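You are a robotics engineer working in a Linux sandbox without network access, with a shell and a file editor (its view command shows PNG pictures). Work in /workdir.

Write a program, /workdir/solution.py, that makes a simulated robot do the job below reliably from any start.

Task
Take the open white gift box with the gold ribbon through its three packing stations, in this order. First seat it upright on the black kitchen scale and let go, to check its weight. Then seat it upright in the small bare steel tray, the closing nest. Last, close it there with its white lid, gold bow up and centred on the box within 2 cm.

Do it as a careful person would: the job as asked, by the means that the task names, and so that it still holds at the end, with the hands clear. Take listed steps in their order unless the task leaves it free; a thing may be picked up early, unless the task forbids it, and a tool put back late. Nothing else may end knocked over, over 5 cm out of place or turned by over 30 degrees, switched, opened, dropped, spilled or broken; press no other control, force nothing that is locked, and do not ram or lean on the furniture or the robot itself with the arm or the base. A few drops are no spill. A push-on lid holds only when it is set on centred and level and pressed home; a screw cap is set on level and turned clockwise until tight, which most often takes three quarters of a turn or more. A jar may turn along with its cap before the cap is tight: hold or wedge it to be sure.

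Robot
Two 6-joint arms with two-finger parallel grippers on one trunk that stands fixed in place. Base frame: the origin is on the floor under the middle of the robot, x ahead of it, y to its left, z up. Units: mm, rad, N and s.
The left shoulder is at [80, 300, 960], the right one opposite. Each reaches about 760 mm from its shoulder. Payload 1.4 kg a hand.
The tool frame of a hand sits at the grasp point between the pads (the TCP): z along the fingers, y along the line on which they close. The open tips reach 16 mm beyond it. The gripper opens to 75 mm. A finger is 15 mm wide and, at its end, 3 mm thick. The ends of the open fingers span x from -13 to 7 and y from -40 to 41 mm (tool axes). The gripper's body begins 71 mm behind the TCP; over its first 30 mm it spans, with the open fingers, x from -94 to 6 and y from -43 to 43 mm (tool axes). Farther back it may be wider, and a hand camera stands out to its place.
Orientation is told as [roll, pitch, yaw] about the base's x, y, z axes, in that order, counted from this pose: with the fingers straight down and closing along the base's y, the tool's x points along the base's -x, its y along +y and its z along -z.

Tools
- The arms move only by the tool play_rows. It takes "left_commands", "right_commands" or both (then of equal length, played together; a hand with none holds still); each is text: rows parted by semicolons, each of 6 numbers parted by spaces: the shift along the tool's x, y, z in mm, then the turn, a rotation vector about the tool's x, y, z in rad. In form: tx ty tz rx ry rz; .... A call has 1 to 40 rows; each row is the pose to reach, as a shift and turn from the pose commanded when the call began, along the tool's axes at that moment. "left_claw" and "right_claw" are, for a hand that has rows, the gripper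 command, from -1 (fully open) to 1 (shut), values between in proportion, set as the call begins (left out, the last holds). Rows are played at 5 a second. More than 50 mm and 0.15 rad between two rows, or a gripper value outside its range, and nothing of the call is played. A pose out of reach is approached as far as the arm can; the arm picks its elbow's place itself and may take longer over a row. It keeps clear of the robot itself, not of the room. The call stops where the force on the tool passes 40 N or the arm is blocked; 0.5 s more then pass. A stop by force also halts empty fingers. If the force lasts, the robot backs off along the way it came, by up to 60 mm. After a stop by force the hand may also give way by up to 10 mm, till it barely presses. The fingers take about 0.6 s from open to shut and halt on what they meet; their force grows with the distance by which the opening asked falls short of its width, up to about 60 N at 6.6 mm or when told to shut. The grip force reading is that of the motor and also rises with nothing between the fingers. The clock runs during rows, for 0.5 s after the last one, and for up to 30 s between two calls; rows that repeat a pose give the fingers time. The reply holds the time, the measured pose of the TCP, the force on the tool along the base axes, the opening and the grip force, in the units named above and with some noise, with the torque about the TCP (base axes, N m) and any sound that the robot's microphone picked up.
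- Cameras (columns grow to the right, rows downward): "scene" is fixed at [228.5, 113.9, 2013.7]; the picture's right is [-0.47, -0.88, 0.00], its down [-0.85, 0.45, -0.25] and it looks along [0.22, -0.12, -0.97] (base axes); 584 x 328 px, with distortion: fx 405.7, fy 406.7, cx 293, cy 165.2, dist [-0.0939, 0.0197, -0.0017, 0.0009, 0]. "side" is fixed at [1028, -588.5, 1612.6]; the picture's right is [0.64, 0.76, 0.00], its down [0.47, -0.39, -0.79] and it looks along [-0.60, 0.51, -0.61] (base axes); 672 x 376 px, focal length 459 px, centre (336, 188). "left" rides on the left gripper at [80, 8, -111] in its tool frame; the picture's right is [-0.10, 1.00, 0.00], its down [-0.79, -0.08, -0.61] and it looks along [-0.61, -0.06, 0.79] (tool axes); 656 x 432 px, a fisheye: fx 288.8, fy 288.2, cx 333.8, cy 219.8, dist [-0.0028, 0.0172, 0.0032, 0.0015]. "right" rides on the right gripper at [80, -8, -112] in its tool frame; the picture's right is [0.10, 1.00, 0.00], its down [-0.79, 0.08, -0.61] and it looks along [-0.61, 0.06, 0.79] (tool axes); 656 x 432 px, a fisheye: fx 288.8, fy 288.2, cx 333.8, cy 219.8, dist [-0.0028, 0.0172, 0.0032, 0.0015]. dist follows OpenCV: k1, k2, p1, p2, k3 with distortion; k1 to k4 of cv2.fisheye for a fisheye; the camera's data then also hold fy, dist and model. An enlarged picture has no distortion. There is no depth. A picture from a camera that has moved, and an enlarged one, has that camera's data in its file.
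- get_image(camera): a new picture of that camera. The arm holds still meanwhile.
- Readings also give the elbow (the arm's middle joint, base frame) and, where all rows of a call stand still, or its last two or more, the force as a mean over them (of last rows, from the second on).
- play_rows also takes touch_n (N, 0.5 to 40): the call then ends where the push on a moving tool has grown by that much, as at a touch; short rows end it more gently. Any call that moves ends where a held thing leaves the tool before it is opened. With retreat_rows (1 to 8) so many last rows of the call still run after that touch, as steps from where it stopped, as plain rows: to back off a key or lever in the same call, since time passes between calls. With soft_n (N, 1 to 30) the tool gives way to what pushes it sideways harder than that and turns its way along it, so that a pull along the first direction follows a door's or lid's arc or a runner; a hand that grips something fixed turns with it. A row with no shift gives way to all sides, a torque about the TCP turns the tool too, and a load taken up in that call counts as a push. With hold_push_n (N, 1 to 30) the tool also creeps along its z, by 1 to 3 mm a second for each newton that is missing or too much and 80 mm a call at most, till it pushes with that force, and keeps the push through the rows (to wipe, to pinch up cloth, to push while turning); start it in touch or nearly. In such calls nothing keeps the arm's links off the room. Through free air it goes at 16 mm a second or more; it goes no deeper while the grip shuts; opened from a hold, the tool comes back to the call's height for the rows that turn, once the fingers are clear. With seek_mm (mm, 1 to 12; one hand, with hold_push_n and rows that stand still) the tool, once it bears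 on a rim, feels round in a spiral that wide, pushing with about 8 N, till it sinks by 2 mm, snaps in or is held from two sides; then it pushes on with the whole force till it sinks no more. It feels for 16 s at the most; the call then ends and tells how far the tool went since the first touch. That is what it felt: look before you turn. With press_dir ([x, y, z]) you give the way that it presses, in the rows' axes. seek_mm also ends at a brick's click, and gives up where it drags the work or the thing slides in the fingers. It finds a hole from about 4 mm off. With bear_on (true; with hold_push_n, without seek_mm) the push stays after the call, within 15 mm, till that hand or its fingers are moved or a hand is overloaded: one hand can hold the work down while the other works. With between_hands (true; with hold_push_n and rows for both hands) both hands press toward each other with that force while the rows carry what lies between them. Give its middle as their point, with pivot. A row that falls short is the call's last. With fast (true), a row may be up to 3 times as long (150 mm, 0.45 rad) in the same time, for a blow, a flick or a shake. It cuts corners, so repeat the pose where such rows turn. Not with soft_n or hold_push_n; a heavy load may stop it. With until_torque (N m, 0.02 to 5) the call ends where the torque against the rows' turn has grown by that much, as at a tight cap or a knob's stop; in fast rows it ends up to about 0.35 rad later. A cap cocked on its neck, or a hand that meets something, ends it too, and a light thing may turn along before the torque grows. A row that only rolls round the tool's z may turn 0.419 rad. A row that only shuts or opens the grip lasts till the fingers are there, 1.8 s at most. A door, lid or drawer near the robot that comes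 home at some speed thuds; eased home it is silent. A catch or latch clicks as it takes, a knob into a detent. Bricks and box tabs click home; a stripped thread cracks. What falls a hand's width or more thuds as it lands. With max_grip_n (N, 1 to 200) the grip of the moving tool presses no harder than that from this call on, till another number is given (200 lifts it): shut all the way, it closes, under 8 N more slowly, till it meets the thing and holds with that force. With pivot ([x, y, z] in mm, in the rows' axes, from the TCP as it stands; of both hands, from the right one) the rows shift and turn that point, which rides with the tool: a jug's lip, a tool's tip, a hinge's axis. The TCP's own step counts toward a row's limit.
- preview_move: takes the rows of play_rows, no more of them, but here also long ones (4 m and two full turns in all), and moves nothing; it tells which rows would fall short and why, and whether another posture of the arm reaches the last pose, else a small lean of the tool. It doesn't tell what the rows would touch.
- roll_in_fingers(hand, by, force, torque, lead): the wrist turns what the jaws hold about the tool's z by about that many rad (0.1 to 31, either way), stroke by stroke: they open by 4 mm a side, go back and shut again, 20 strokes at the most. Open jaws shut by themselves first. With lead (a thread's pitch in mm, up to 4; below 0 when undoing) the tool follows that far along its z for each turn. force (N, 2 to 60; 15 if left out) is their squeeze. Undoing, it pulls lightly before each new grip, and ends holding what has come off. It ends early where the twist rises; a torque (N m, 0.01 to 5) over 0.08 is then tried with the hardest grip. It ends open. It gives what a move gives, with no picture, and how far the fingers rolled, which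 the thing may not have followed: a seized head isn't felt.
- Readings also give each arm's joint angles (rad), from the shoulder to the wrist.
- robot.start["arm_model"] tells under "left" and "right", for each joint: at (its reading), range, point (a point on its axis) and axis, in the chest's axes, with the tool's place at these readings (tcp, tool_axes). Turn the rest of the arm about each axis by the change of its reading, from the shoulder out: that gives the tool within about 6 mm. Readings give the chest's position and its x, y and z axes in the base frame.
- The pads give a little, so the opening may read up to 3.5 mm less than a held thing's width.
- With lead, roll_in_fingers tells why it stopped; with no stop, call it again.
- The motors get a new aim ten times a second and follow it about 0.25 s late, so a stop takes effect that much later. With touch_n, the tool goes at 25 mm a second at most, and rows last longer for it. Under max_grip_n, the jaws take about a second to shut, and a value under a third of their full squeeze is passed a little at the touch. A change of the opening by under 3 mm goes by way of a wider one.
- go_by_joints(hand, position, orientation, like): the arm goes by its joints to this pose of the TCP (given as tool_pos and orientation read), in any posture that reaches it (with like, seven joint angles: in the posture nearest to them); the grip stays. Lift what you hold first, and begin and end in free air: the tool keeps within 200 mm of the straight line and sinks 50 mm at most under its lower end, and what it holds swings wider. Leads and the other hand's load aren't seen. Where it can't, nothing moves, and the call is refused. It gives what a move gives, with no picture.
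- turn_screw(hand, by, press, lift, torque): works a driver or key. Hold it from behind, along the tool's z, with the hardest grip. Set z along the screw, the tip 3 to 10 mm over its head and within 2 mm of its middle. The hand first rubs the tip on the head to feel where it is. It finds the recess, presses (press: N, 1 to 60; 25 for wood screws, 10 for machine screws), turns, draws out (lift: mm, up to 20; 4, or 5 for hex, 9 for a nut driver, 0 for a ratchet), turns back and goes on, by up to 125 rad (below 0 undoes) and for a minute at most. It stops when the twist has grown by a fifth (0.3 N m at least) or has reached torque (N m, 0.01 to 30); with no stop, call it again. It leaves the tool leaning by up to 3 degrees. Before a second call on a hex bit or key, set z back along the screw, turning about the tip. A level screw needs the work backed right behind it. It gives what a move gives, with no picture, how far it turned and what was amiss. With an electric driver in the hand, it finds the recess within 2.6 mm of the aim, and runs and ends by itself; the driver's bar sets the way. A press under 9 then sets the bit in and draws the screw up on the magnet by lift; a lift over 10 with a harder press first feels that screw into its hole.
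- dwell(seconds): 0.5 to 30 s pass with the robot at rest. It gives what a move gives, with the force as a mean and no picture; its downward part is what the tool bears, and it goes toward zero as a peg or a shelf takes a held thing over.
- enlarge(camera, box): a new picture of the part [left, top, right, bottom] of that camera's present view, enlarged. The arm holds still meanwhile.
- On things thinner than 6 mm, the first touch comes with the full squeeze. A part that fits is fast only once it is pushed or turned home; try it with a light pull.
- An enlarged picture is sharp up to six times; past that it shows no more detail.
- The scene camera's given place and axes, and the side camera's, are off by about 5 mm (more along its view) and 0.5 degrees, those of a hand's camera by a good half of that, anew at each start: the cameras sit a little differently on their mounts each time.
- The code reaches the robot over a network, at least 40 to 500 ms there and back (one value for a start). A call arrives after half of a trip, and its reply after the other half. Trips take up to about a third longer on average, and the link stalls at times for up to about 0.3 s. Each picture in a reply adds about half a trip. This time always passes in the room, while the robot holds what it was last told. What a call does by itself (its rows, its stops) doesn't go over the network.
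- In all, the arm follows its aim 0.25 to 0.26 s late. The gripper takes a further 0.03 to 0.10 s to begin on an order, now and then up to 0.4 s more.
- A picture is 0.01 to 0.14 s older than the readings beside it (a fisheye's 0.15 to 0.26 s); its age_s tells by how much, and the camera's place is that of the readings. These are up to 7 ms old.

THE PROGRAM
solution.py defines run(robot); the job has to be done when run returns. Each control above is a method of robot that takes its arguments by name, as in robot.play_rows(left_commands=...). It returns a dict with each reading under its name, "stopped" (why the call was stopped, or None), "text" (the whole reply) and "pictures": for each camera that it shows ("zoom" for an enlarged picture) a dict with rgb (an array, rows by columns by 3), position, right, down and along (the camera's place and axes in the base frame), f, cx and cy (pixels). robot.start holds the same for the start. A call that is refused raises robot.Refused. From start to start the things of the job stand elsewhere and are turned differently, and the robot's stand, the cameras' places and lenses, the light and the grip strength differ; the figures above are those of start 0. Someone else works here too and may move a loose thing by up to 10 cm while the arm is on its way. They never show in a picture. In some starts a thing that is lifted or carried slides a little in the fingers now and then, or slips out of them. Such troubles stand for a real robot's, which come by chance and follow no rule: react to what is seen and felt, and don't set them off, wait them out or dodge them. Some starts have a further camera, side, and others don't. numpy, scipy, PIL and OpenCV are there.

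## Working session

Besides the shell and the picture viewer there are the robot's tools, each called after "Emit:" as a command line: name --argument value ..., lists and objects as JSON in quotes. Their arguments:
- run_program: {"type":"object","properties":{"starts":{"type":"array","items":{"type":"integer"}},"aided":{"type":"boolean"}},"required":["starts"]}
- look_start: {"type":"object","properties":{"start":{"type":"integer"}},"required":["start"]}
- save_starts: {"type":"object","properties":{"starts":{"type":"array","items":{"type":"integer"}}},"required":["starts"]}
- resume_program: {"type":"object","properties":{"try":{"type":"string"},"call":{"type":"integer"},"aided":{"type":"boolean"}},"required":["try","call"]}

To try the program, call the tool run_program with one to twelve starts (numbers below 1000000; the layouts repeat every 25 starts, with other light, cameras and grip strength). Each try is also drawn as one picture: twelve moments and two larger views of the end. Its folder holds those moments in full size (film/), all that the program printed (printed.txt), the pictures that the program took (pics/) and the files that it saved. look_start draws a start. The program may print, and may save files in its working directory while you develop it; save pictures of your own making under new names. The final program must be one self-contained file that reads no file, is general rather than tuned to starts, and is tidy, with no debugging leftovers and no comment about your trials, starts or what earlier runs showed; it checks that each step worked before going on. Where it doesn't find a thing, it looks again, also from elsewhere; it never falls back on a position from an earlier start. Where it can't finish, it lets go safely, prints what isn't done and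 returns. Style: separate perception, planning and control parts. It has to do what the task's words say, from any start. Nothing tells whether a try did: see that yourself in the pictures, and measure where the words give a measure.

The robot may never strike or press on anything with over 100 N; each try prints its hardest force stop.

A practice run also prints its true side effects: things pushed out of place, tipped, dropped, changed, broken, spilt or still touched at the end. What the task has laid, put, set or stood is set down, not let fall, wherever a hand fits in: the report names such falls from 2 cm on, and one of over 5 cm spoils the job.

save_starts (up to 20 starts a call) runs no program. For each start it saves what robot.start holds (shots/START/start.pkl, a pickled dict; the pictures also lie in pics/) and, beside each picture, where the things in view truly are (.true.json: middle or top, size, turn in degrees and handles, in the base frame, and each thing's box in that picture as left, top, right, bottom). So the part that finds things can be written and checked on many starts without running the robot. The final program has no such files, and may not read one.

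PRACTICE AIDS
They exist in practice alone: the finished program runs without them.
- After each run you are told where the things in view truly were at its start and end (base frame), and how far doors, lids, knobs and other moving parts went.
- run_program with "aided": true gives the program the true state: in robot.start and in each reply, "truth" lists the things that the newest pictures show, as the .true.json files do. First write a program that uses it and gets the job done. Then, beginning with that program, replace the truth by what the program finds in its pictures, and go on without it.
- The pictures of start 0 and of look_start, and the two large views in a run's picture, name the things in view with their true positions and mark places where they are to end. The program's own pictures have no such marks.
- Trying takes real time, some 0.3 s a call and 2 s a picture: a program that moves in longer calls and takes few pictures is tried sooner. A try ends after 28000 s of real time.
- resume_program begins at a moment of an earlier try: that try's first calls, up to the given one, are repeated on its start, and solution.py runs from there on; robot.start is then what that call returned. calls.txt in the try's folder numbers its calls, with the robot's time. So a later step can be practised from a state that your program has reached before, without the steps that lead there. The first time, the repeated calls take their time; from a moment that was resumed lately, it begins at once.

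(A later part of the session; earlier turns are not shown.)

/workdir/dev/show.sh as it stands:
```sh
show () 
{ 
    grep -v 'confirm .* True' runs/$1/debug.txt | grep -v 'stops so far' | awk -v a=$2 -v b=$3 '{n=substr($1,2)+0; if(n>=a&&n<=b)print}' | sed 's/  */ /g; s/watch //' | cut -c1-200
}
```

```bash
cd /workdir; ls runs | tail -5; cat dev/z_debug.py; . dev/show.sh; show 016_start19 0 200 | cut -c1-170 | head -90
```

```text
015_start22
015_start23
015_start24
016_start19
016_start23


# ---------------------------------------------------------------- development wrapper
import os as _os, pickle as _pickle, time as _time, traceback as _tb
np.set_printoptions(precision=2, suppress=True, linewidth=200)
_LOG = open('debug.txt', 'w'); _STATE = {'n': 0, 'last': {}, 'truth': {}, 'fits': [], 'plays': [], 'tracks': []}
_TN = {'box': 'gift box', 'lid': 'box lid', 'tray': 'drip tray', 'scale': 'kitchen scale'}
def _say(*a):
    print(f"[{_STATE['n']}]", *a, file=_LOG); _LOG.flush()
def _desc(T): return f"{T[:3,3].round(1)} y{yaw_of(T)/DEG:.1f} l{(np.array([-T[1,2],T[0,2]])/DEG).round(1)}"
def debug(tag, tr):
    arm, name = tr.holder, tr.name
    L = _STATE['last']; t = _STATE['truth'].get(_TN[name]); d = difference(arm.reading, arm.command)
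    _say(tag, name, _desc(tr.world[name].pose), 'off', tr.deviation()[0].round(1), 'h', round(tr.height(), 1), _STATE.pop('shares', ''),
         '| T', (t['centre'], t['yaw'], t['tilt'], t['foot_top_z'][0]) if t else None,
         '| lag', d[:3].round(1), 'w', arm.opening, 'g', tr.grasp[:3, 3].round(0), round(np.arccos(-tr.grasp[2, 2]) / DEG, 1))
def debug_shares(shares, n): _STATE['shares'] = f'{np.round(shares, 2)}x{n}'
def debug_moved(name, hits): _say('moved?', name, len(hits), round(float(np.mean(hits)), 2) if hits else None)
def debug_say(t): _say('TROUBLE', t, _STATE.pop('shares', ''))
def debug_play(arm): _STATE['plays'].append((_STATE['n'], arm.side, arm.command.copy(), arm.reading.copy(), arm.angles.copy(), _STATE['last'].get(arm.side + '_contact_force')))
class _Proxy:
    def __init__(s, r): s._r = r; s.start = r.start; s.Refused = r.Refused
    def __getattr__(s, n):
        f = getattr(s._r, n)
        def g(**k):
            _STATE['n'] += 1
            r = f(**k)
            if 'time' in r: _STATE['last'] = r
            for t in r.get('truth') or []:
                if 'centre' in t: _STATE['truth'][t['name']] = t
            if r.get('stopped'): _say('STOPPED', r['stopped'])
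            extra = [l for l in r['text'].split('\n') if n == 'play_rows' and not l.startswith(('left_', 'right_', 'time', 'chest', 'left joints', 'right joints'))]
            if extra and not r.get('stopped'): _say('TEXT', extra)
            return r
        return g
_fit0 = World.fit
def _draw(view, things, hidden):
    im = np.ascontiguousarray(view.rgb[..., ::-1]).astype(np.uint8)
    for t in things:
        for m in match_thing(view, t, 2, hidden):
            e, s, P = misfit(m)
            for a, w, ee, ss in zip(view.project(P), m.weights, e, s):
                c = (0, 0, 255) if w == 0 else ((0, 200, 0) if abs(ee) < max(1, 1.2 * np.linalg.norm(ss)) else (255, 0, 255))
                cv2.circle(im, tuple(np.rint(a * 16).astype(int).tolist()), 16, c, -1, cv2.LINE_AA, 4)
    return im
_view0 = View.__init__
def _view1(s, picture, camera):
    _view0(s, picture, camera); s.n = _STATE['n']
View.__init__ = _view1
def _fit1(s, pairs, reach, *a, **k):
    bodies = {id(b): b for v, t in pairs for b in (v.camera, t)}
    before = {i: (b.pose.copy(), b.guess.copy(), b.doubt.copy()) for i, b in bodies.items()}
    known = {n: t.pose.copy() for n, t in s.things.items()}
    r = _fit0(s, pairs, reach, *a, **k)
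    _STATE['fits'].append(dict(pairs=[(v.n, id(v.camera), id(t), t.edges.__name__) for v, t in pairs], before=before,
        after={i: (b.pose.copy(), b.spread.copy()) for i, b in bodies.items()}, reach=reach, known=known, result=r,
        arms=[tuple(x) for a_ in s.arms.values() for x in a_.solids]))
    if _STATE.get('quiet'):
        _STATE['views'].update({v.n: v for v, t in pairs if v.free.all()}); return r
    for v in {id(v): v for v, t in pairs}.values():
        cv2.imwrite(f'fit_{v.n:03d}.jpg', _draw(v, [t for w, t in pairs if w is v], s.hidden), [1, 88])
    return r
World.fit = _fit1
_sight0 = World.sight
def _sight1(s, arm, name, *a, **k):
    n0 = len(_STATE['fits']); r = _sight0(s, arm, name, *a, **k)
    _say('sight', arm.side, name, r, 'tries', len(_STATE['fits']) - n0, _STATE.pop('shares', [np.round(f['result'][0], 2) for f in _STATE['fits'][n0:]]), 'shift', arm.shift.round(1), 'twist', (turn_vector(arm.twist) / DEG).round(1))
    return r
World.sight = _sight1
_orient0 = World.orient
def _orient1(s, arm):
    n0 = len(_STATE['fits']); r = _orient0(s, arm)
    _say('orient', arm.side, r, 'tries', len(_STATE['fits']) - n0, _STATE.pop('shares', ''), 'shift', arm.shift.round(1), 'twist', (turn_vector(arm.twist) / DEG).round(1))
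    return r
World.orient = _orient1
_examine0 = World.examine
def _examine1(s, name, guess, *a, **k):
    n0 = len(_STATE['fits']); r = _examine0(s, name, guess, *a, **k)
    _say('confirm', name, r.share > 0.8, round(float(r.share), 2), 'fits', (len(_STATE['fits']) - n0) // 2, _desc(r.frame))
    return r
World.examine = _examine1
_track0 = World.track
def _track1(s, name, guess, base, watcher, reach):
    n0 = len(_STATE['fits']); known = {n: t.pose.copy() for n, t in s.things.items()}; cam = watcher.tool @ watcher.mount
    _STATE['quiet'] = True; _STATE['views'] = {}
    r = _track0(s, name, guess, base, watcher, reach)
    _STATE['quiet'] = False; del _STATE['fits'][n0:]
    _STATE['tracks'].append(dict(n=_STATE['n'], name=name, base=base, scene=s.scene.pose, camera=cam, guess=guess, under=known[base], reach=reach, known=known,
        arms=[tuple(x) for a_ in s.arms.values() for x in a_.solids], old=(s[name].pose, s[base].pose, None), truth=dict(_STATE['truth']), seen=r))
    for v in _STATE['views'].values():
        if v.camera is not s.scene: v.camera.expect(watcher.tool @ watcher.mount)
        cv2.imwrite(f'fit_{v.n:03d}.jpg', _draw(v, [s[name], s[base]], s.hidden), [1, 88])
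    return r
World.track = _track1
_run0 = run
def run(robot):
    t0 = _time.time()
    try: _run0(_Proxy(robot))
    except Exception:
        _say(_tb.format_exc()); print(_tb.format_exc()[-600:])
    _say('real time', round(_time.time() - t0))
    _pickle.dump(_STATE['fits'], open('fits.pkl', 'wb')); _pickle.dump(_STATE['plays'], open('plays.pkl', 'wb')); _pickle.dump(_STATE['tracks'], open('tracks.pkl', 'wb'))
[19] orient right True tries 1 [1. 0.22 0.58 0. ]x0 shift [-1.4 -5.5 2.5] twist [ 1. -0.2 2.1]
[21] sight left box True tries 1 [0.97 1. 0. 0. ]x0 shift [11.3 -4.7 -4.4] twist [1.3 1.5 4.3]
[23] sight left box True tries 1 [0.94]x0 shift [12.2 -7.5 -4.4] twist [1.5 1.7 4.6]
[24] moved? box 158 0.97
[26] sight left box True tries 1 [0.93]x0 shift [11. -7.3 -4. ] twist [1.8 0.6 4.6]
[27] moved? box 160 0.97
[28] at grasp box [483.9 425.9 910. ] y21.8 l[ 0. -0.] off [ 82. 309.] h -18.0 | T ([475.0, 431.0, 958.0], -68.0, 0, 910.0) | lag [-2.3 0.2 -0.2] w 74.9 g [ 0. 64. 67.] 4
[29] gripped box [483.9 425.9 910. ] y21.8 l[ 0. -0.] off [ 82. 309.] h -18.0 | T ([475.0, 434.0, 959.0], -67.0, 0, 910.0) | lag [-1. -0.1 0.1] w 2.4 g [-0. 65. 66.] 45.2
[33] box [481.1 427.7 970.3] y22.6 l[-0.9 0.9] off [ 87.1 312.1] h 42.3 [0.96 0.91 0.99 1. ]x1 | T ([473.0, 434.0, 1018.0], -67.0, 1, 968.0) | lag [-1.9 -0.7 -8.6] w 2.4 
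[37] box [527.4 153.2 952. ] y-1.1 l[1.9 1.4] off [7.8 7. ] h 24.0 [0.97 0.96 0.99 1. ]x1 | T ([523.0, 155.0, 1000.0], -90.0, 2, 948.0) | lag [-2.2 2.3 -5.9] w 2.4 g [ 4.
[40] box [536.9 147.6 946.2] y-0.4 l[ 0.1 -0.4] off [2.5 1.4] h 18.2 [1. 0.97 0.98 1. ]x1 | T ([531.0, 151.0, 995.0], -90.0, 0, 946.0) | lag [-0.5 3. -1.9] w 2.4 g [ 4. 5
[43] box [534.3 146. 933.8] y-0.6 l[-0.1 0. ] off [0.5 0.7] h 5.8 [1. 0.97 0.97 1. ]x1 | T ([529.0, 150.0, 982.0], -90.0, 0, 933.0) | lag [-1.4 2.1 -5.2] w 2.4 g [ 4. 58.
[46] box [536.4 145.5 928.7] y-0.6 l[-0.1 -0.5] off [1.8 1.1] h 0.7 [1. 0.96 0.95 1. ]x1 | T ([530.0, 149.0, 977.0], -90.0, 0, 928.0) | lag [-1. 1.4 -1. ] w 2.4 g [ 4. 58
[53] done box [536.2 145.7 928.1] y-0.5 l[ 0.1 -0.2] off [1.9 0.7] h 0.1 [1. 0.97 0.87 1. ]x1 | T ([531.0, 149.0, 976.0], -90.0, 0, 928.0) | lag [ 3. -0.3 -0.4] w 74.5 g 
[61] orient right True tries 1 [0.35 1. 0.92 0.51]x0 shift [-1.5 -4. 2.9] twist [ 0.8 -0.1 2. ]
[63] sight left box True tries 1 [0.98 0.78 0.95 0.7 ]x0 shift [ 8.8 -3.1 -4. ] twist [0.4 1.4 5.4]
[65] sight left box False tries 9 [0.11]x0 shift [ 8.8 -3.1 -4. ] twist [0.4 1.4 5.4]
[67] TROUBLE the left hand does not see the box where it was 
[75] orient right True tries 1 [0.33 1. 0.93 0.51]x0 shift [-2. -4.1 2.4] twist [ 0.8 -0.1 1.9]
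[77] sight left box True tries 1 [0.97 0.9 0.97 0.71]x0 shift [ 8.6 -2.9 -4.2] twist [0.2 1.4 5.4]
[79] sight left box True tries 1 [0.94]x0 shift [ 8.4 -4.6 -4.5] twist [0.4 1.6 5.6]
[80] moved? box 104 1.0
[82] sight left box True tries 1 [0.97]x0 shift [ 7.8 -4.7 -4.2] twist [0.6 1.1 5.4]
[83] moved? box 95 1.0
[84] at grasp box [515.3 123.7 928. ] y-0.5 l[0. 0.] off [ 90.2 187.1] h 14.0 | T ([510.0, 127.0, 976.0], -90.0, 0, 928.0) | lag [-0.8 -0.8 5.2] w 74.5 g [ 0. 64. 67.] 45
[85] gripped box [515.3 123.7 928. ] y-0.5 l[0. 0.] off [ 90.2 187.1] h 14.0 | T ([510.0, 130.0, 977.0], -90.0, 0, 928.0) | lag [-0.3 -0.5 2.3] w 2.4 g [ 0. 65. 67.] 45.1
[89] box [512.5 127.4 972. ] y-0.3 l[0.2 0.8] off [ 88.1 191.1] h 58.0 [1. 0.93 1. 1. ]x1 | T ([508.0, 131.0, 1021.0], -90.0, 1, 971.0) | lag [-2.7 -0.8 -3.9] w 2.4 g [ 0
[93] box [461.8 -53.6 937.4] y8.8 l[3.1 1.4] off [0.8 9.2] h 23.4 [1. 0.88 0.7 1. ]x1 | T ([459.0, -54.0, 987.0], -81.0, 3, 933.0) | lag [-0.8 0.6 -8.9] w 2.4 g [-1. 57. 
[96] box [464.3 -60.5 933.6] y9.1 l[-0.2 -0.2] off [1. 1.9] h 19.6 [1. 0.87 0.8 1. ]x1 | T ([460.0, -58.0, 983.0], -80.0, 0, 934.0) | lag [-0.8 2.2 -9.8] w 2.4 g [-1. 57.
[99] box [464.1 -61. 929.5] y8.9 l[-0.2 -0.1] off [0.5 1.4] h 15.5 [1. 0.87 0.78 1. ]x1 | T ([460.0, -59.0, 979.0], -81.0, 0, 930.0) | lag [-0.5 3.2 -7.8] w 2.4 g [-1. 57
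[102] box [462.7 -62.2 918.1] y8.9 l[-0.1 -0.1] off [1.1 0.4] h 4.1 [1. 0.96 0.78 1. ]x1 | T ([458.0, -60.0, 967.0], -81.0, 0, 918.0) | lag [-1.9 3.4 -8. ] w 2.4 g [-1. 5
[105] box [463.8 -63.4 914. ] y8.9 l[-0.3 -0.5] off [0.2 1.1] h -0.0 [1. 0.95 0.62 1. ]x1 | T ([459.0, -61.0, 963.0], -81.0, 1, 914.0) | lag [-2.8 2.3 -3.4] w 2.4 g [-1. 
[112] done box [463.6 -63.1 913.4] y8.8 l[ 0.3 -0.2] off [0.7 1.1] h -0.6 [1. 0.95 0.92 1. ]x1 | T ([459.0, -61.0, 962.0], -81.0, 0, 914.0) | lag [-0.5 0.5 0. ] w 74.9 g 
[120] orient left True tries 1 [0.97 0.76 0.92 0.75]x0 shift [ 9.1 -6.6 -3.1] twist [0.8 1.1 4.1]
[122] sight right lid True tries 1 [0.83 0. 0. 0.91]x0 shift [1.7 2.5 1.7] twist [0.3 0.5 2.6]
[124] sight right lid True tries 1 [0.94]x0 shift [1.8 1.4 1.2] twist [-0.3 0.5 2.7]
[125] moved? lid 103 0.83
[127] sight right lid True tries 1 [0.83]x0 shift [ 1.2 -0.3 0.1] twist [-0.2 0.3 2.7]
[128] moved? lid 79 0.78
[129] at grasp lid [ 481.6 -315.2 910. ] y125.7 l[0. 0.] off [114.2 345.7] h -75.0 | T ([480.0, -313.0, 936.0], -54.0, 0, 910.0) | lag [0.3 1.9 4.6] w 74.9 g [ 5. 1. 45.]
[130] gripped lid [ 481.6 -315.2 910. ] y125.7 l[0. 0.] off [114.2 345.7] h -75.0 | T ([480.0, -313.0, 936.0], -53.0, 0, 910.0) | lag [1.1 1.6 3.9] w 16.4 g [ 5. 0. 44.] 
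[133] lid [ 476.6 -316.5 1057.7] y126.7 l[-0.6 0.2] off [ 96.6 322.9] h 72.7 [0.76 0.63 0.98 0.98]x3 | T ([476.0, -315.0, 1083.0], -53.0, 1, 1056.0) | lag [-2.4 -0.4 0.1]
[137] lid [ 449.2 -82.8 1057.1] y-170.7 l[ 1.2 -2.5] off [6.1 4.3] h 72.1 [0.96 0.86 0.89 0.97]x1 | T ([445.0, -82.0, 1082.0], 10.0, 3, 1051.0) | lag [-1.8 -0.9 2.7] w 16
[140] lid [ 453.6 -75.8 1033.8] y-171.3 l[ 4.3 -3.5] off [0.7 2.1] h 48.8 [0.96 0.86 0.89 0.99]x6 | T ([449.0, -76.0, 1059.0], 9.0, 6, 1022.0) | lag [-2.7 -1.9 1.5] w 16.
[143] lid [ 456.3 -71.5 1027.2] y-171.5 l[ 4.4 -3.1] off [0.9 1.5] h 42.2 [0.96 0.85 0.83 0.96]x4 | T ([452.0, -72.0, 1052.0], 9.0, 6, 1016.0) | lag [-1.6 -2. 0.8] w 16.4
[146] lid [462.8 -59.6 997.3] y-171.3 l[ 2.8 -1.1] off [1.4 1.2] h 12.3 [0.89 0.96 0. 0.78]x1 | T ([459.0, -61.0, 1021.0], 9.0, 3, 990.0) | lag [-2. -2.2 -0.1] w 16.4 g [
[149] lid [466.3 -60.7 987.1] y-172.0 l[-0.2 -0.8] off [1.7 0.5] h 2.1 [0.96 0.96 0. 0.55]x2 | T ([462.0, -60.0, 1011.0], 9.0, 1, 984.0) | lag [ 0.6 -0.4 7.1] w 16.4 g [ 
[155] done lid [466.6 -62.5 986.8] y-172.0 l[-0.4 0.1] off [1.4 0.9] h 1.8 [0.81 0.94 0.45 0.62]x3 | T ([463.0, -61.0, 1011.0], 9.0, 0, 985.0) | lag [ 0.2 0.7 -0.8] w 74.
[156] real time 417
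```

Emit:
run_program --starts '[18,24,20,22,44,25,26,27,28,29,30,31]' --aided true

```text
start 18: the program ran to its end; ended at 396 s after 227 calls; force stops 0; side effects: none; picture: runs/017_start18/film.png
truly, at the start (base frame, mm): gift box middle [522.0, 457.0, 958.0], turned 125.0 degrees; kitchen scale pan top [528.0, 150.0, 928.0], turned -90.0 degrees; drip tray top [458.0, -45.0, 912.0], turned -10.0 degrees; box lid middle [476.0, -251.0, 936.0], turned -10.0 degrees; tool drawer middle [537.0, -580.0, 829.0], slid to 0.0 (shut 0.0, open 300.0)
truly, at the end (base frame, mm): gift box middle [466.0, -49.0, 962.0], turned 82.0 degrees; kitchen scale pan top [528.0, 150.0, 928.0], turned -90.0 degrees; drip tray top [458.0, -45.0, 912.0], turned -9.0 degrees; box lid middle [466.0, -50.0, 1011.0], turned -8.0 degrees; kitchen scale tare button middle [424.0, 95.0, 929.0], slid to -0.0 (shut 0.0, open 2.0); kitchen scale middle [510.0, 150.0, 919.0], turned -90.0 degrees; tool drawer middle [537.0, -580.0, 829.0], slid to 0.0 (shut 0.0, open 300.0)
truly, parts that move: tool drawer slides from 0 (shut) to 300 (open) mm: 0 at the start, 0 to 0 on the way, 0 at the end; kitchen scale tare button slides from 0 (shut) to 2 (open) mm: -0 at the start, -0 to -0 on the way, -0 at the end; label drawer slides from 0 (shut) to 300 (open) mm: 0 at the start, 0 to 0 on the way, 0 at the end; thermometer key slides from 0 (shut) to 2 (open) mm: -0 at the start, -0 to -0 on the way, -0 at the end; wick drawer slides from 0 (shut) to 300 (open) mm: 0 at the start, 0 to 0 on the way, 0 at the end
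Trouble: the lid is not where it should be.

start 24: the program ran to its end; ended at 163 s after 138 calls; force stops 0; side effects: none; picture: runs/017_start24/film.png
truly, at the start (base frame, mm): gift box middle [492.0, 475.0, 958.0], turned -67.0 degrees; kitchen scale pan top [578.0, 200.0, 928.0], turned -90.0 degrees; drip tray top [473.0, -11.0, 912.0], turned 20.0 degrees; box lid middle [491.0, -341.0, 936.0], turned -158.0 degrees; drip tray middle [474.0, -14.0, 915.0], turned 20.0 degrees; tool drawer middle [587.0, -530.0, 829.0], slid to 0.0 (shut 0.0, open 300.0)
truly, at the end (base frame, mm): gift box middle [477.0, -12.0, 962.0], turned -71.0 degrees; kitchen scale pan top [578.0, 200.0, 928.0], turned -90.0 degrees; drip tray top [473.0, -11.0, 912.0], turned 20.0 degrees; box lid middle [478.0, -11.0, 1011.0], turned -161.0 degrees; kitchen scale tare button middle [474.0, 145.0, 929.0], slid to -0.0 (shut 0.0, open 2.0); kitchen scale middle [560.0, 200.0, 919.0], turned -90.0 degrees
truly, parts that move: tool drawer slides from 0 (shut) to 300 (open) mm: 0 at the start, 0 to 0 on the way, 0 at the end; kitchen scale tare button slides from 0 (shut) to 2 (open) mm: -0 at the start, -0 to -0 on the way, -0 at the end; label drawer slides from 0 (shut) to 300 (open) mm: 0 at the start, 0 to 0 on the way, 0 at the end; thermometer key slides from 0 (shut) to 2 (open) mm: -0 at the start, -0 to -0 on the way, -0 at the end; wick drawer slides from 0 (shut) to 300 (open) mm: 0 at the start, 0 to 0 on the way, 0 at the end

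start 20: the program ran to its end; ended at 183 s after 139 calls; force stops 0; side effects: none; picture: runs/017_start20/film.png
truly, at the start (base frame, mm): gift box middle [580.0, 375.0, 958.0], turned -95.0 degrees; kitchen scale pan top [528.0, 200.0, 928.0], turned -90.0 degrees; drip tray top [484.0, -10.0, 912.0], turned -153.0 degrees; box lid middle [452.0, -239.0, 936.0], turned 147.0 degrees; kitchen scale tare button middle [424.0, 145.0, 929.0], slid to -0.0 (shut 0.0, open 2.0); kitchen scale middle [510.0, 200.0, 919.0], turned -90.0 degrees; label drawer middle [537.0, 230.0, 829.0], slid to 0.0 (shut 0.0, open 300.0); tool drawer middle [537.0, -530.0, 829.0], slid to 0.0 (shut 0.0, open 300.0); drip tray middle [483.0, -7.0, 915.0], turned -153.0 degrees
truly, at the end (base frame, mm): gift box middle [483.0, -8.0, 962.0], turned -155.0 degrees; kitchen scale pan top [528.0, 200.0, 928.0], turned -90.0 degrees; drip tray top [484.0, -11.0, 912.0], turned -154.0 degrees; box lid middle [483.0, -8.0, 1011.0], turned -156.0 degrees; kitchen scale tare button middle [424.0, 145.0, 929.0], slid to -0.0 (shut 0.0, open 2.0); kitchen scale middle [510.0, 200.0, 919.0], turned -90.0 degrees; tool drawer middle [537.0, -530.0, 829.0], slid to 0.0 (shut 0.0, open 300.0)
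truly, parts that move: kitchen scale tare button slides from 0 (shut) to 2 (open) mm: -0 at the start, -0 to -0 on the way, -0 at the end; label drawer slides from 0 (shut) to 300 (open) mm: 0 at the start, 0 to 0 on the way, 0 at the end; tool drawer slides from 0 (shut) to 300 (open) mm: 0 at the start, 0 to 0 on the way, 0 at the end; thermometer key slides from 0 (shut) to 2 (open) mm: -0 at the start, -0 to -0 on the way, -0 at the end

start 22: the program ran to its end; ended at 414 s after 245 calls; force stops 0; side effects: none; picture: runs/017_start22/film.png
truly, at the start (base frame, mm): gift box middle [534.0, 337.0, 958.0], turned -93.0 degrees; kitchen scale pan top [578.0, 100.0, 928.0], turned -90.0 degrees; drip tray top [519.0, -110.0, 912.0], turned 15.0 degrees; box lid middle [479.0, -435.0, 936.0], turned 100.0 degrees; drip tray middle [520.0, -113.0, 915.0], turned 15.0 degrees; kitchen scale tare button middle [474.0, 45.0, 929.0], slid to -0.0 (shut 0.0, open 2.0); probe thermometer middle [700.0, 610.0, 917.0], turned -90.0 degrees; wick drawer middle [587.0, 820.0, 829.0], slid to 0.0 (shut 0.0, open 300.0); tool drawer middle [587.0, -630.0, 829.0], slid to 0.0 (shut 0.0, open 300.0)
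truly, at the end (base frame, mm): gift box middle [524.0, -110.0, 962.0], turned -165.0 degrees; kitchen scale pan top [578.0, 100.0, 928.0], turned -90.0 degrees; drip tray top [519.0, -110.0, 912.0], turned 15.0 degrees; box lid middle [525.0, -110.0, 1011.0], turned -166.0 degrees
truly, parts that move: kitchen scale tare button slides from 0 (shut) to 2 (open) mm: -0 at the start, -0 to -0 on the way, -0 at the end; wick drawer slides from 0 (shut) to 300 (open) mm: 0 at the start, 0 to 0 on the way, 0 at the end; tool drawer slides from 0 (shut) to 300 (open) mm: 0 at the start, 0 to 0 on the way, 0 at the end; label drawer slides from 0 (shut) to 300 (open) mm: 0 at the start, 0 to 0 on the way, 0 at the end; thermometer key slides from 0 (shut) to 2 (open) mm: -0 at the start, -0 to -0 on the way, -0 at the end; dial turns from 0 (shut) to 355 (open) degrees: 0 at the start, 0 to 0 on the way, 0 at the end
Trouble: the left hand does not see the box where it was.
Trouble: the box is not where it was.
Trouble: the box is not where it was.

start 44: the program ran to its end; ended at 200 s after 143 calls; force stops 0; side effects: none; picture: runs/017_start44/film.png
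truly, at the start (base frame, mm): gift box middle [475.0, 431.0, 958.0], turned -68.0 degrees; kitchen scale pan top [528.0, 150.0, 928.0], turned -90.0 degrees; drip tray top [460.0, -63.0, 912.0], turned -171.0 degrees; box lid middle [480.0, -313.0, 936.0], turned -54.0 degrees; tool drawer middle [537.0, -580.0, 829.0], slid to 0.0 (shut 0.0, open 300.0)
truly, at the end (base frame, mm): gift box middle [462.0, -59.0, 962.0], turned -81.0 degrees; kitchen scale pan top [528.0, 150.0, 928.0], turned -90.0 degrees; drip tray top [461.0, -63.0, 912.0], turned -171.0 degrees; box lid middle [463.0, -59.0, 1011.0], turned 9.0 degrees; kitchen scale tare button middle [424.0, 95.0, 929.0], slid to -0.0 (shut 0.0, open 2.0); kitchen scale middle [510.0, 150.0, 919.0], turned -90.0 degrees; tool drawer middle [537.0, -580.0, 829.0], slid to 0.0 (shut 0.0, open 300.0)
truly, parts that move: tool drawer slides from 0 (shut) to 300 (open) mm: 0 at the start, 0 to 0 on the way, 0 at the end; kitchen scale tare button slides from 0 (shut) to 2 (open) mm: -0 at the start, -0 to -0 on the way, -0 at the end; label drawer slides from 0 (shut) to 300 (open) mm: 0 at the start, 0 to 0 on the way, 0 at the end; wick drawer slides from 0 (shut) to 300 (open) mm: 0 at the start, 0 to 0 on the way, 0 at the end; thermometer key slides from 0 (shut) to 2 (open) mm: -0 at the start, -0 to -0 on the way, -0 at the end

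start 25: the program ran to its end; ended at 189 s after 147 calls; force stops 0; side effects: none; picture: runs/017_start25/film.png
truly, at the start (base frame, mm): gift box middle [603.0, 342.0, 958.0], turned 44.0 degrees; kitchen scale pan top [528.0, 150.0, 928.0], turned -90.0 degrees; drip tray top [497.0, -140.0, 912.0], turned -176.0 degrees; box lid middle [489.0, -341.0, 936.0], turned -155.0 degrees; kitchen scale tare button middle [424.0, 95.0, 929.0], slid to -0.0 (shut 0.0, open 2.0); kitchen scale middle [510.0, 150.0, 919.0], turned -90.0 degrees; label drawer middle [537.0, 180.0, 829.0], slid to 0.0 (shut 0.0, open 300.0); drip tray middle [497.0, -137.0, 915.0], turned -176.0 degrees; tool drawer middle [537.0, -580.0, 829.0], slid to 0.0 (shut 0.0, open 300.0); thermometer key middle [650.0, 562.0, 924.0], slid to -0.0 (shut 0.0, open 2.0); probe thermometer middle [650.0, 660.0, 917.0], turned -90.0 degrees
truly, at the end (base frame, mm): gift box middle [501.0, -135.0, 962.0], turned -86.0 degrees; kitchen scale pan top [528.0, 150.0, 928.0], turned -90.0 degrees; drip tray top [497.0, -140.0, 912.0], turned -176.0 degrees; box lid middle [501.0, -135.0, 1011.0], turned -175.0 degrees; kitchen scale middle [510.0, 150.0, 919.0], turned -90.0 degrees; drip tray middle [497.0, -137.0, 915.0], turned -176.0 degrees; tool drawer middle [537.0, -580.0, 829.0], slid to 0.0 (shut 0.0, open 300.0)
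truly, parts that move: kitchen scale tare button slides from 0 (shut) to 2 (open) mm: -0 at the start, -0 to -0 on the way, -0 at the end; label drawer slides from 0 (shut) to 300 (open) mm: 0 at the start, 0 to 0 on the way, 0 at the end; tool drawer slides from 0 (shut) to 300 (open) mm: 0 at the start, 0 to 0 on the way, 0 at the end; thermometer key slides from 0 (shut) to 2 (open) mm: -0 at the start, -0 to -0 on the way, -0 at the end; dial turns from 0 (shut) to 355 (open) degrees: 0 at the start, 0 to 0 on the way, 0 at the end

start 26: the program ran to its end; ended at 192 s after 157 calls; force stops 0; side effects: none; picture: runs/017_start26/film.png
truly, at the start (base frame, mm): gift box middle [502.0, 472.0, 958.0], turned 153.0 degrees; kitchen scale pan top [578.0, 200.0, 928.0], turned -90.0 degrees; drip tray top [526.0, -43.0, 912.0], turned 122.0 degrees; box lid middle [504.0, -304.0, 936.0], turned 174.0 degrees; drip tray middle [529.0, -41.0, 915.0], turned 122.0 degrees; tool drawer middle [587.0, -530.0, 829.0], slid to 0.0 (shut 0.0, open 300.0)
truly, at the end (base frame, mm): gift box middle [533.0, -44.0, 962.0], turned 32.0 degrees; kitchen scale pan top [578.0, 200.0, 928.0], turned -90.0 degrees; drip tray top [527.0, -42.0, 912.0], turned 122.0 degrees; box lid middle [533.0, -44.0, 1011.0], turned -148.0 degrees; kitchen scale tare button middle [474.0, 145.0, 929.0], slid to -0.0 (shut 0.0, open 2.0); kitchen scale middle [560.0, 200.0, 919.0], turned -90.0 degrees
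truly, parts that move: tool drawer slides from 0 (shut) to 300 (open) mm: 0 at the start, 0 to 0 on the way, 0 at the end; kitchen scale tare button slides from 0 (shut) to 2 (open) mm: -0 at the start, -0 to -0 on the way, -0 at the end; label drawer slides from 0 (shut) to 300 (open) mm: 0 at the start, 0 to 0 on the way, 0 at the end; thermometer key slides from 0 (shut) to 2 (open) mm: -0 at the start, -0 to -0 on the way, -0 at the end

start 27: the program ran to its end; ended at 179 s after 144 calls; force stops 0; side effects: none; picture: runs/017_start27/film.png
truly, at the start (base frame, mm): gift box middle [484.0, 426.0, 958.0], turned -66.0 degrees; kitchen scale pan top [528.0, 200.0, 928.0], turned -90.0 degrees; drip tray top [472.0, -39.0, 912.0], turned -10.0 degrees; box lid middle [428.0, -243.0, 936.0], turned -65.0 degrees; tool drawer middle [537.0, -530.0, 829.0], slid to 0.0 (shut 0.0, open 300.0); kitchen scale tare button middle [424.0, 145.0, 929.0], slid to -0.0 (shut 0.0, open 2.0)
truly, at the end (base frame, mm): gift box middle [475.0, -43.0, 962.0], turned -99.0 degrees; kitchen scale pan top [528.0, 200.0, 928.0], turned -90.0 degrees; drip tray top [472.0, -39.0, 912.0], turned -10.0 degrees; box lid middle [475.0, -43.0, 1011.0], turned -9.0 degrees; kitchen scale tare button middle [424.0, 145.0, 929.0], slid to -0.0 (shut 0.0, open 2.0); kitchen scale middle [510.0, 200.0, 919.0], turned -90.0 degrees; tool drawer middle [537.0, -530.0, 829.0], slid to 0.0 (shut 0.0, open 300.0)
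truly, parts that move: tool drawer slides from 0 (shut) to 300 (open) mm: 0 at the start, 0 to 0 on the way, 0 at the end; kitchen scale tare button slides from 0 (shut) to 2 (open) mm: -0 at the start, -0 to -0 on the way, -0 at the end; label drawer slides from 0 (shut) to 300 (open) mm: 0 at the start, 0 to 0 on the way, 0 at the end; thermometer key slides from 0 (shut) to 2 (open) mm: -0 at the start, -0 to -0 on the way, -0 at the end

start 28: the program ran to its end; ended at 261 s after 188 calls; force stops 0; side effects: none; picture: runs/017_start28/film.png
truly, at the start (base frame, mm): gift box middle [591.0, 359.0, 958.0], turned 148.0 degrees; kitchen scale pan top [578.0, 150.0, 928.0], turned -90.0 degrees; drip tray top [486.0, -52.0, 912.0], turned 175.0 degrees; box lid middle [493.0, -267.0, 936.0], turned -143.0 degrees; kitchen scale tare button middle [474.0, 95.0, 929.0], slid to -0.0 (shut 0.0, open 2.0); drip tray middle [486.0, -49.0, 915.0], turned 175.0 degrees; kitchen scale middle [560.0, 150.0, 919.0], turned -90.0 degrees; label drawer middle [587.0, 180.0, 829.0], slid to 0.0 (shut 0.0, open 300.0); tool drawer middle [587.0, -580.0, 829.0], slid to 0.0 (shut 0.0, open 300.0)
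truly, at the end (base frame, mm): gift box middle [491.0, -51.0, 962.0], turned 175.0 degrees; kitchen scale pan top [578.0, 150.0, 928.0], turned -90.0 degrees; drip tray top [486.0, -52.0, 912.0], turned 175.0 degrees; box lid middle [491.0, -52.0, 1011.0], turned 175.0 degrees; kitchen scale tare button middle [474.0, 95.0, 929.0], slid to -0.0 (shut 0.0, open 2.0)
truly, parts that move: kitchen scale tare button slides from 0 (shut) to 2 (open) mm: -0 at the start, -0 to -0 on the way, -0 at the end; label drawer slides from 0 (shut) to 300 (open) mm: 0 at the start, 0 to 0 on the way, 0 at the end; tool drawer slides from 0 (shut) to 300 (open) mm: 0 at the start, 0 to 0 on the way, 0 at the end; thermometer key slides from 0 (shut) to 2 (open) mm: -0 at the start, -0 to -0 on the way, -0 at the end; dial turns from 0 (shut) to 355 (open) degrees: 0 at the start, 0 to 0 on the way, 0 at the end
Trouble: the left hand does not see the box where it was.

start 29: the program ran to its end; ended at 211 s after 162 calls; force stops 0; side effects: none; picture: runs/017_start29/film.png
truly, at the start (base frame, mm): gift box middle [559.0, 289.0, 958.0], turned -155.0 degrees; kitchen scale pan top [528.0, 100.0, 928.0], turned -90.0 degrees; drip tray top [433.0, -116.0, 912.0], turned 104.0 degrees; box lid middle [466.0, -407.0, 936.0], turned 58.0 degrees; kitchen scale tare button middle [424.0, 45.0, 929.0], slid to -0.0 (shut 0.0, open 2.0); kitchen scale middle [510.0, 100.0, 919.0], turned -90.0 degrees; label drawer middle [537.0, 130.0, 829.0], slid to 0.0 (shut 0.0, open 300.0); tool drawer middle [537.0, -630.0, 829.0], slid to 0.0 (shut 0.0, open 300.0); thermometer key middle [650.0, 512.0, 924.0], slid to -0.0 (shut 0.0, open 2.0); drip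 tray middle [436.0, -115.0, 915.0], turned 104.0 degrees; probe thermometer middle [650.0, 610.0, 917.0], turned -90.0 degrees
truly, at the end (base frame, mm): gift box middle [437.0, -111.0, 962.0], turned 104.0 degrees; kitchen scale pan top [528.0, 100.0, 928.0], turned -90.0 degrees; drip tray top [433.0, -115.0, 912.0], turned 104.0 degrees; box lid middle [438.0, -111.0, 1011.0], turned 14.0 degrees; drip tray middle [436.0, -115.0, 915.0], turned 104.0 degrees; kitchen scale tare button middle [424.0, 45.0, 929.0], slid to -0.0 (shut 0.0, open 2.0); kitchen scale middle [510.0, 100.0, 919.0], turned -90.0 degrees
truly, parts that move: kitchen scale tare button slides from 0 (shut) to 2 (open) mm: -0 at the start, -0 to -0 on the way, -0 at the end; label drawer slides from 0 (shut) to 300 (open) mm: 0 at the start, 0 to 0 on the way, 0 at the end; tool drawer slides from 0 (shut) to 300 (open) mm: 0 at the start, 0 to 0 on the way, 0 at the end; thermometer key slides from 0 (shut) to 2 (open) mm: -0 at the start, -0 to -0 on the way, -0 at the end; dial turns from 0 (shut) to 355 (open) degrees: 0 at the start, 0 to 0 on the way, 0 at the end
Trouble: the left hand does not see the box where it was.

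start 30: the program ran to its end; ended at 188 s after 142 calls; force stops 0; side effects: none; picture: runs/017_start30/film.png
truly, at the start (base frame, mm): gift box middle [484.0, 390.0, 958.0], turned -123.0 degrees; kitchen scale pan top [528.0, 200.0, 928.0], turned -90.0 degrees; drip tray top [451.0, -36.0, 912.0], turned -4.0 degrees; box lid middle [523.0, -252.0, 936.0], turned 173.0 degrees; tool drawer middle [537.0, -530.0, 829.0], slid to 0.0 (shut 0.0, open 300.0); kitchen scale tare button middle [424.0, 145.0, 929.0], slid to -0.0 (shut 0.0, open 2.0); kitchen scale middle [510.0, 200.0, 919.0], turned -90.0 degrees
truly, at the end (base frame, mm): gift box middle [455.0, -39.0, 962.0], turned -94.0 degrees; kitchen scale pan top [528.0, 200.0, 928.0], turned -90.0 degrees; drip tray top [451.0, -36.0, 912.0], turned -4.0 degrees; box lid middle [455.0, -39.0, 1011.0], turned 176.0 degrees; kitchen scale tare button middle [424.0, 145.0, 929.0], slid to -0.0 (shut 0.0, open 2.0); kitchen scale middle [510.0, 200.0, 919.0], turned -90.0 degrees; tool drawer middle [537.0, -530.0, 829.0], slid to 0.0 (shut 0.0, open 300.0); label drawer middle [537.0, 230.0, 829.0], slid to 0.0 (shut 0.0, open 300.0)
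truly, parts that move: tool drawer slides from 0 (shut) to 300 (open) mm: 0 at the start, 0 to 0 on the way, 0 at the end; kitchen scale tare button slides from 0 (shut) to 2 (open) mm: -0 at the start, -0 to -0 on the way, -0 at the end; label drawer slides from 0 (shut) to 300 (open) mm: 0 at the start, 0 to 0 on the way, 0 at the end; thermometer key slides from 0 (shut) to 2 (open) mm: -0 at the start, -0 to -0 on the way, -0 at the end; dial turns from 0 (shut) to 355 (open) degrees: 0 at the start, 0 to 0 on the way, 0 at the end

start 31: the program ran to its end; ended at 200 s after 157 calls; force stops 0; side effects: none; picture: runs/017_start31/film.png
truly, at the start (base frame, mm): gift box middle [536.0, 299.0, 958.0], turned 106.0 degrees; kitchen scale pan top [578.0, 100.0, 928.0], turned -90.0 degrees; drip tray top [536.0, -94.0, 912.0], turned -7.0 degrees; box lid middle [526.0, -286.0, 936.0], turned 101.0 degrees; kitchen scale tare button middle [474.0, 45.0, 929.0], slid to -0.0 (shut 0.0, open 2.0); drip tray middle [536.0, -97.0, 915.0], turned -7.0 degrees; kitchen scale middle [560.0, 100.0, 919.0], turned -90.0 degrees; label drawer middle [587.0, 130.0, 829.0], slid to 0.0 (shut 0.0, open 300.0); tool drawer middle [587.0, -630.0, 829.0], slid to 0.0 (shut 0.0, open 300.0)
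truly, at the end (base frame, mm): gift box middle [537.0, -96.0, 962.0], turned 83.0 degrees; kitchen scale pan top [578.0, 100.0, 928.0], turned -90.0 degrees; drip tray top [536.0, -94.0, 912.0], turned -7.0 degrees; box lid middle [538.0, -96.0, 1011.0], turned 173.0 degrees
truly, parts that move: kitchen scale tare button slides from 0 (shut) to 2 (open) mm: -0 at the start, -0 to -0 on the way, -0 at the end; label drawer slides from 0 (shut) to 300 (open) mm: 0 at the start, 0 to 0 on the way, 0 at the end; tool drawer slides from 0 (shut) to 300 (open) mm: 0 at the start, 0 to 0 on the way, 0 at the end; thermometer key slides from 0 (shut) to 2 (open) mm: -0 at the start, -0 to -0 on the way, -0 at the end; dial turns from 0 (shut) to 355 (open) degrees: 0 at the start, 0 to 0 on the way, 0 at the end
Trouble: the left hand does not see the box where it was.
```

```bash
cd /workdir; . dev/show.sh; grep -n TROUBLE runs/017_start18/debug.txt runs/017_start22/debug.txt; show 017_start18 115 230 | cut -c1-165
```

```text
runs/017_start18/debug.txt:69:[180] TROUBLE the lid is not where it should be [0.26 0.86 0.5  0.9 ]x5
runs/017_start22/debug.txt:12:[25] TROUBLE the left hand does not see the box where it was 
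runs/017_start22/debug.txt:67:[160] TROUBLE the box is not where it was [0.92 0.96 0.   0.3 ]x2
runs/017_start22/debug.txt:84:[204] TROUBLE the box is not where it was [0.92 0.96 0.   0.35]x3
[120] done box [460.8 -42. 913.3] y-8.9 l[ 0.1 -0.4] off [0.3 0.4] h -0.7 [0.95 0.98 1. 0.95]x1 | T ([457.0, -49.0, 962.0], 81.0, 0, 914.0) | lag [-0.3 -0.1 -3.2] w 
[128] orient left True tries 1 [1. 0.88 0.93 0. ]x0 shift [3.8 6.3 0.4] twist [-1. -0.1 1. ]
[130] sight right lid True tries 1 [0.83 0. 1. 0.95]x0 shift [ 11.6 -0.3 -20.5] twist [0.4 5.3 2.3]
[132] sight right lid True tries 1 [0.87]x0 shift [ 11.8 1.6 -22.9] twist [0.3 5.7 2.6]
[133] moved? lid 104 0.93
[135] sight right lid True tries 9 [0.74]x0 shift [ 11.8 2.4 -22. ] twist [0.8 5.5 2.8]
[136] moved? lid 88 0.92
[137] at grasp lid [ 481.1 -243.9 910. ] y170.7 l[-0. 0.] off [ 52.3 196.9] h -75.0 | T ([476.0, -251.0, 936.0], -10.0, 0, 910.0) | lag [1.8 0.4 3.7] w 74.9 g [ 5. 1
[138] gripped lid [ 481.1 -243.9 910. ] y170.7 l[-0. 0.] off [ 52.3 196.9] h -75.0 | T ([476.0, -249.0, 936.0], -10.0, 0, 910.0) | lag [ 1.4 -0. 2. ] w 16.8 g [ 5. 0
[141] lid [ 477. -245.8 1055.9] y170.8 l[-0.2 0.6] off [ 68.2 179.5] h 70.9 [0.89 0.32 0.95 0.98]x2 | T ([473.0, -250.0, 1084.0], -10.0, 0, 1058.0) | lag [-1.9 -1.3 
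[145] lid [ 446.9 -64.8 1059.5] y171.5 l[-0.8 -6.4] off [13.2 2.9] h 74.5 [0.86 0.98 0.91 0.99]x1 | T ([440.0, -72.0, 1084.0], -9.0, 6, 1050.0) | lag [-1.4 -2.9 3.5]
[148] lid [ 448.4 -49.7 1035. ] y171.0 l[ 3.4 -4.4] off [0.9 0.8] h 50.0 [0.87 0.92 0.91 0.98]x1 | T ([443.0, -58.0, 1059.0], -10.0, 6, 1023.0) | lag [-1.1 -2.9 4.2]
[151] lid [ 469.3 -41.3 1008. ] y171.5 l[ 1.5 -5.6] off [2.8 8.1] h 23.0 [0.83 0.99 0.72 0.39]x5 | T ([463.0, -49.0, 1033.0], -9.0, 6, 997.0) | lag [ 3.2 -1.1 13.4] 
[155] lid [ 462.7 -42.1 1033.4] y172.4 l[ 0.2 -3.7] off [7.5 6.4] h 48.4 [0.58 0.94 0.69 0.98]x2 | T ([457.0, -49.0, 1059.0], -8.0, 4, 1027.0) | lag [-1.1 -2.4 -0.3]
[158] lid [ 454.4 -42.8 1033.4] y171.7 l[ 3.4 -4.5] off [1. 5.7] h 48.4 [0.85 0.92 0.72 0.98]x1 | T ([449.0, -51.0, 1058.0], -9.0, 6, 1022.0) | lag [-2.6 0. 5. ] w 1
[161] lid [ 455.2 -44.7 1027.9] y172.0 l[ 3.7 -4.5] off [2.7 1.1] h 42.9 [0.85 0.94 0.83 0.97]x1 | T ([449.0, -54.0, 1053.0], -8.0, 6, 1016.0) | lag [-3.4 -1.2 3.7] 
[164] lid [ 456.9 -45.4 1028.4] y172.0 l[ 3.3 -4.6] off [0.7 1. ] h 43.4 [0.85 0.94 0.82 0.98]x1 | T ([451.0, -54.0, 1053.0], -8.0, 6, 1017.0) | lag [-2.3 -0.7 3.9] 
[180] TROUBLE the lid is not where it should be [0.26 0.86 0.5 0.9 ]x5
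[188] orient left True tries 1 [1. 0.87 0.95 0. ]x0 shift [3.8 6.1 0.4] twist [-1. -0.1 1. ]
[190] sight right lid True tries 1 [0.85 0.1 1. 0.96]x0 shift [ 12.1 -1.1 -21.4] twist [0.8 5.2 2.3]
[192] sight right lid True tries 1 [0.89]x0 shift [ 12. 1.3 -21.5] twist [0.7 5.5 2.4]
[193] moved? lid 102 0.88
[195] sight right lid True tries 9 [0.76]x0 shift [ 12. 1.8 -22.2] twist [0.9 5.6 2.5]
[196] moved? lid 84 0.86
[197] at grasp lid [ 483.2 -235.7 910. ] y169.8 l[-0. 0.] off [ 45.3 191.1] h -75.0 | T ([478.0, -243.0, 936.0], -11.0, 0, 910.0) | lag [-0.8 1. 4.1] w 74.9 g [ 5. 1
[198] gripped lid [ 483.2 -235.7 910. ] y169.8 l[-0. 0.] off [ 45.3 191.1] h -75.0 | T ([478.0, -242.0, 936.0], -10.0, 0, 910.0) | lag [-1.2 0.5 2. ] w 16.8 g [ 3. 1
[201] lid [ 481.9 -237.2 1054.2] y169.7 l[-0.4 0.9] off [ 63. 174.] h 69.2 [0.92 0.32 0.97 0.98]x12 | T ([478.0, -243.0, 1083.0], -11.0, 0, 1057.0) | lag [-1.4 -0.2 
[205] lid [ 453.3 -61.8 1058.1] y172.9 l[ 0.2 -6.2] off [10.9 1.3] h 73.1 [0.83 0.99 0.89 0.99]x1 | T ([447.0, -69.0, 1083.0], -8.0, 6, 1048.0) | lag [-2.2 -0.3 2.5]
[208] lid [ 457.6 -52.3 1034.7] y171.4 l[ 3.1 -4.3] off [1.9 2.6] h 49.7 [0.84 0.94 0.87 0.97]x1 | T ([452.0, -61.0, 1059.0], -9.0, 6, 1024.0) | lag [-1.1 -1.5 2.5] 
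[211] lid [ 458.2 -47.8 1028.8] y172.2 l[ 3.5 -4.7] off [2.2 0.5] h 43.8 [0.87 0.93 0.84 0.99]x1 | T ([452.0, -57.0, 1054.0], -8.0, 6, 1017.0) | lag [-3.7 -1.1 2.9] 
[214] lid [ 460.2 -48. 1027.8] y172.0 l[ 3.6 -4.6] off [0.5 0.8] h 42.8 [0.87 0.93 0.85 0.98]x1 | T ([454.0, -57.0, 1053.0], -9.0, 6, 1016.0) | lag [-2.6 -1.1 1.5] w
[217] lid [469.2 -42.1 995.7] y172.5 l[ 1.2 -1.5] off [0.8 1.3] h 10.7 [0.71 0.93 0.8 0.94]x2 | T ([465.0, -50.0, 1021.0], -8.0, 2, 990.0) | lag [-1.8 -0.9 -1.2] w 1
[220] lid [469.6 -37.5 986.8] y172.4 l[0.7 0.4] off [1.3 4.8] h 1.8 [0.73 0.88 0.72 0.9 ]x6 | T ([466.0, -49.0, 1011.0], -8.0, 1, 984.0) | lag [-1. -0.7 4.9] w 16.8 
[226] done lid [469. -42.6 986.2] y172.0 l[-0.5 0.4] off [2.2 2.7] h 1.2 [0.84 0.93 0.89 0.82]x1 | T ([466.0, -50.0, 1011.0], -8.0, 0, 985.0) | lag [ 1.6 1.2 -3.8] w
[227] real time 898
```

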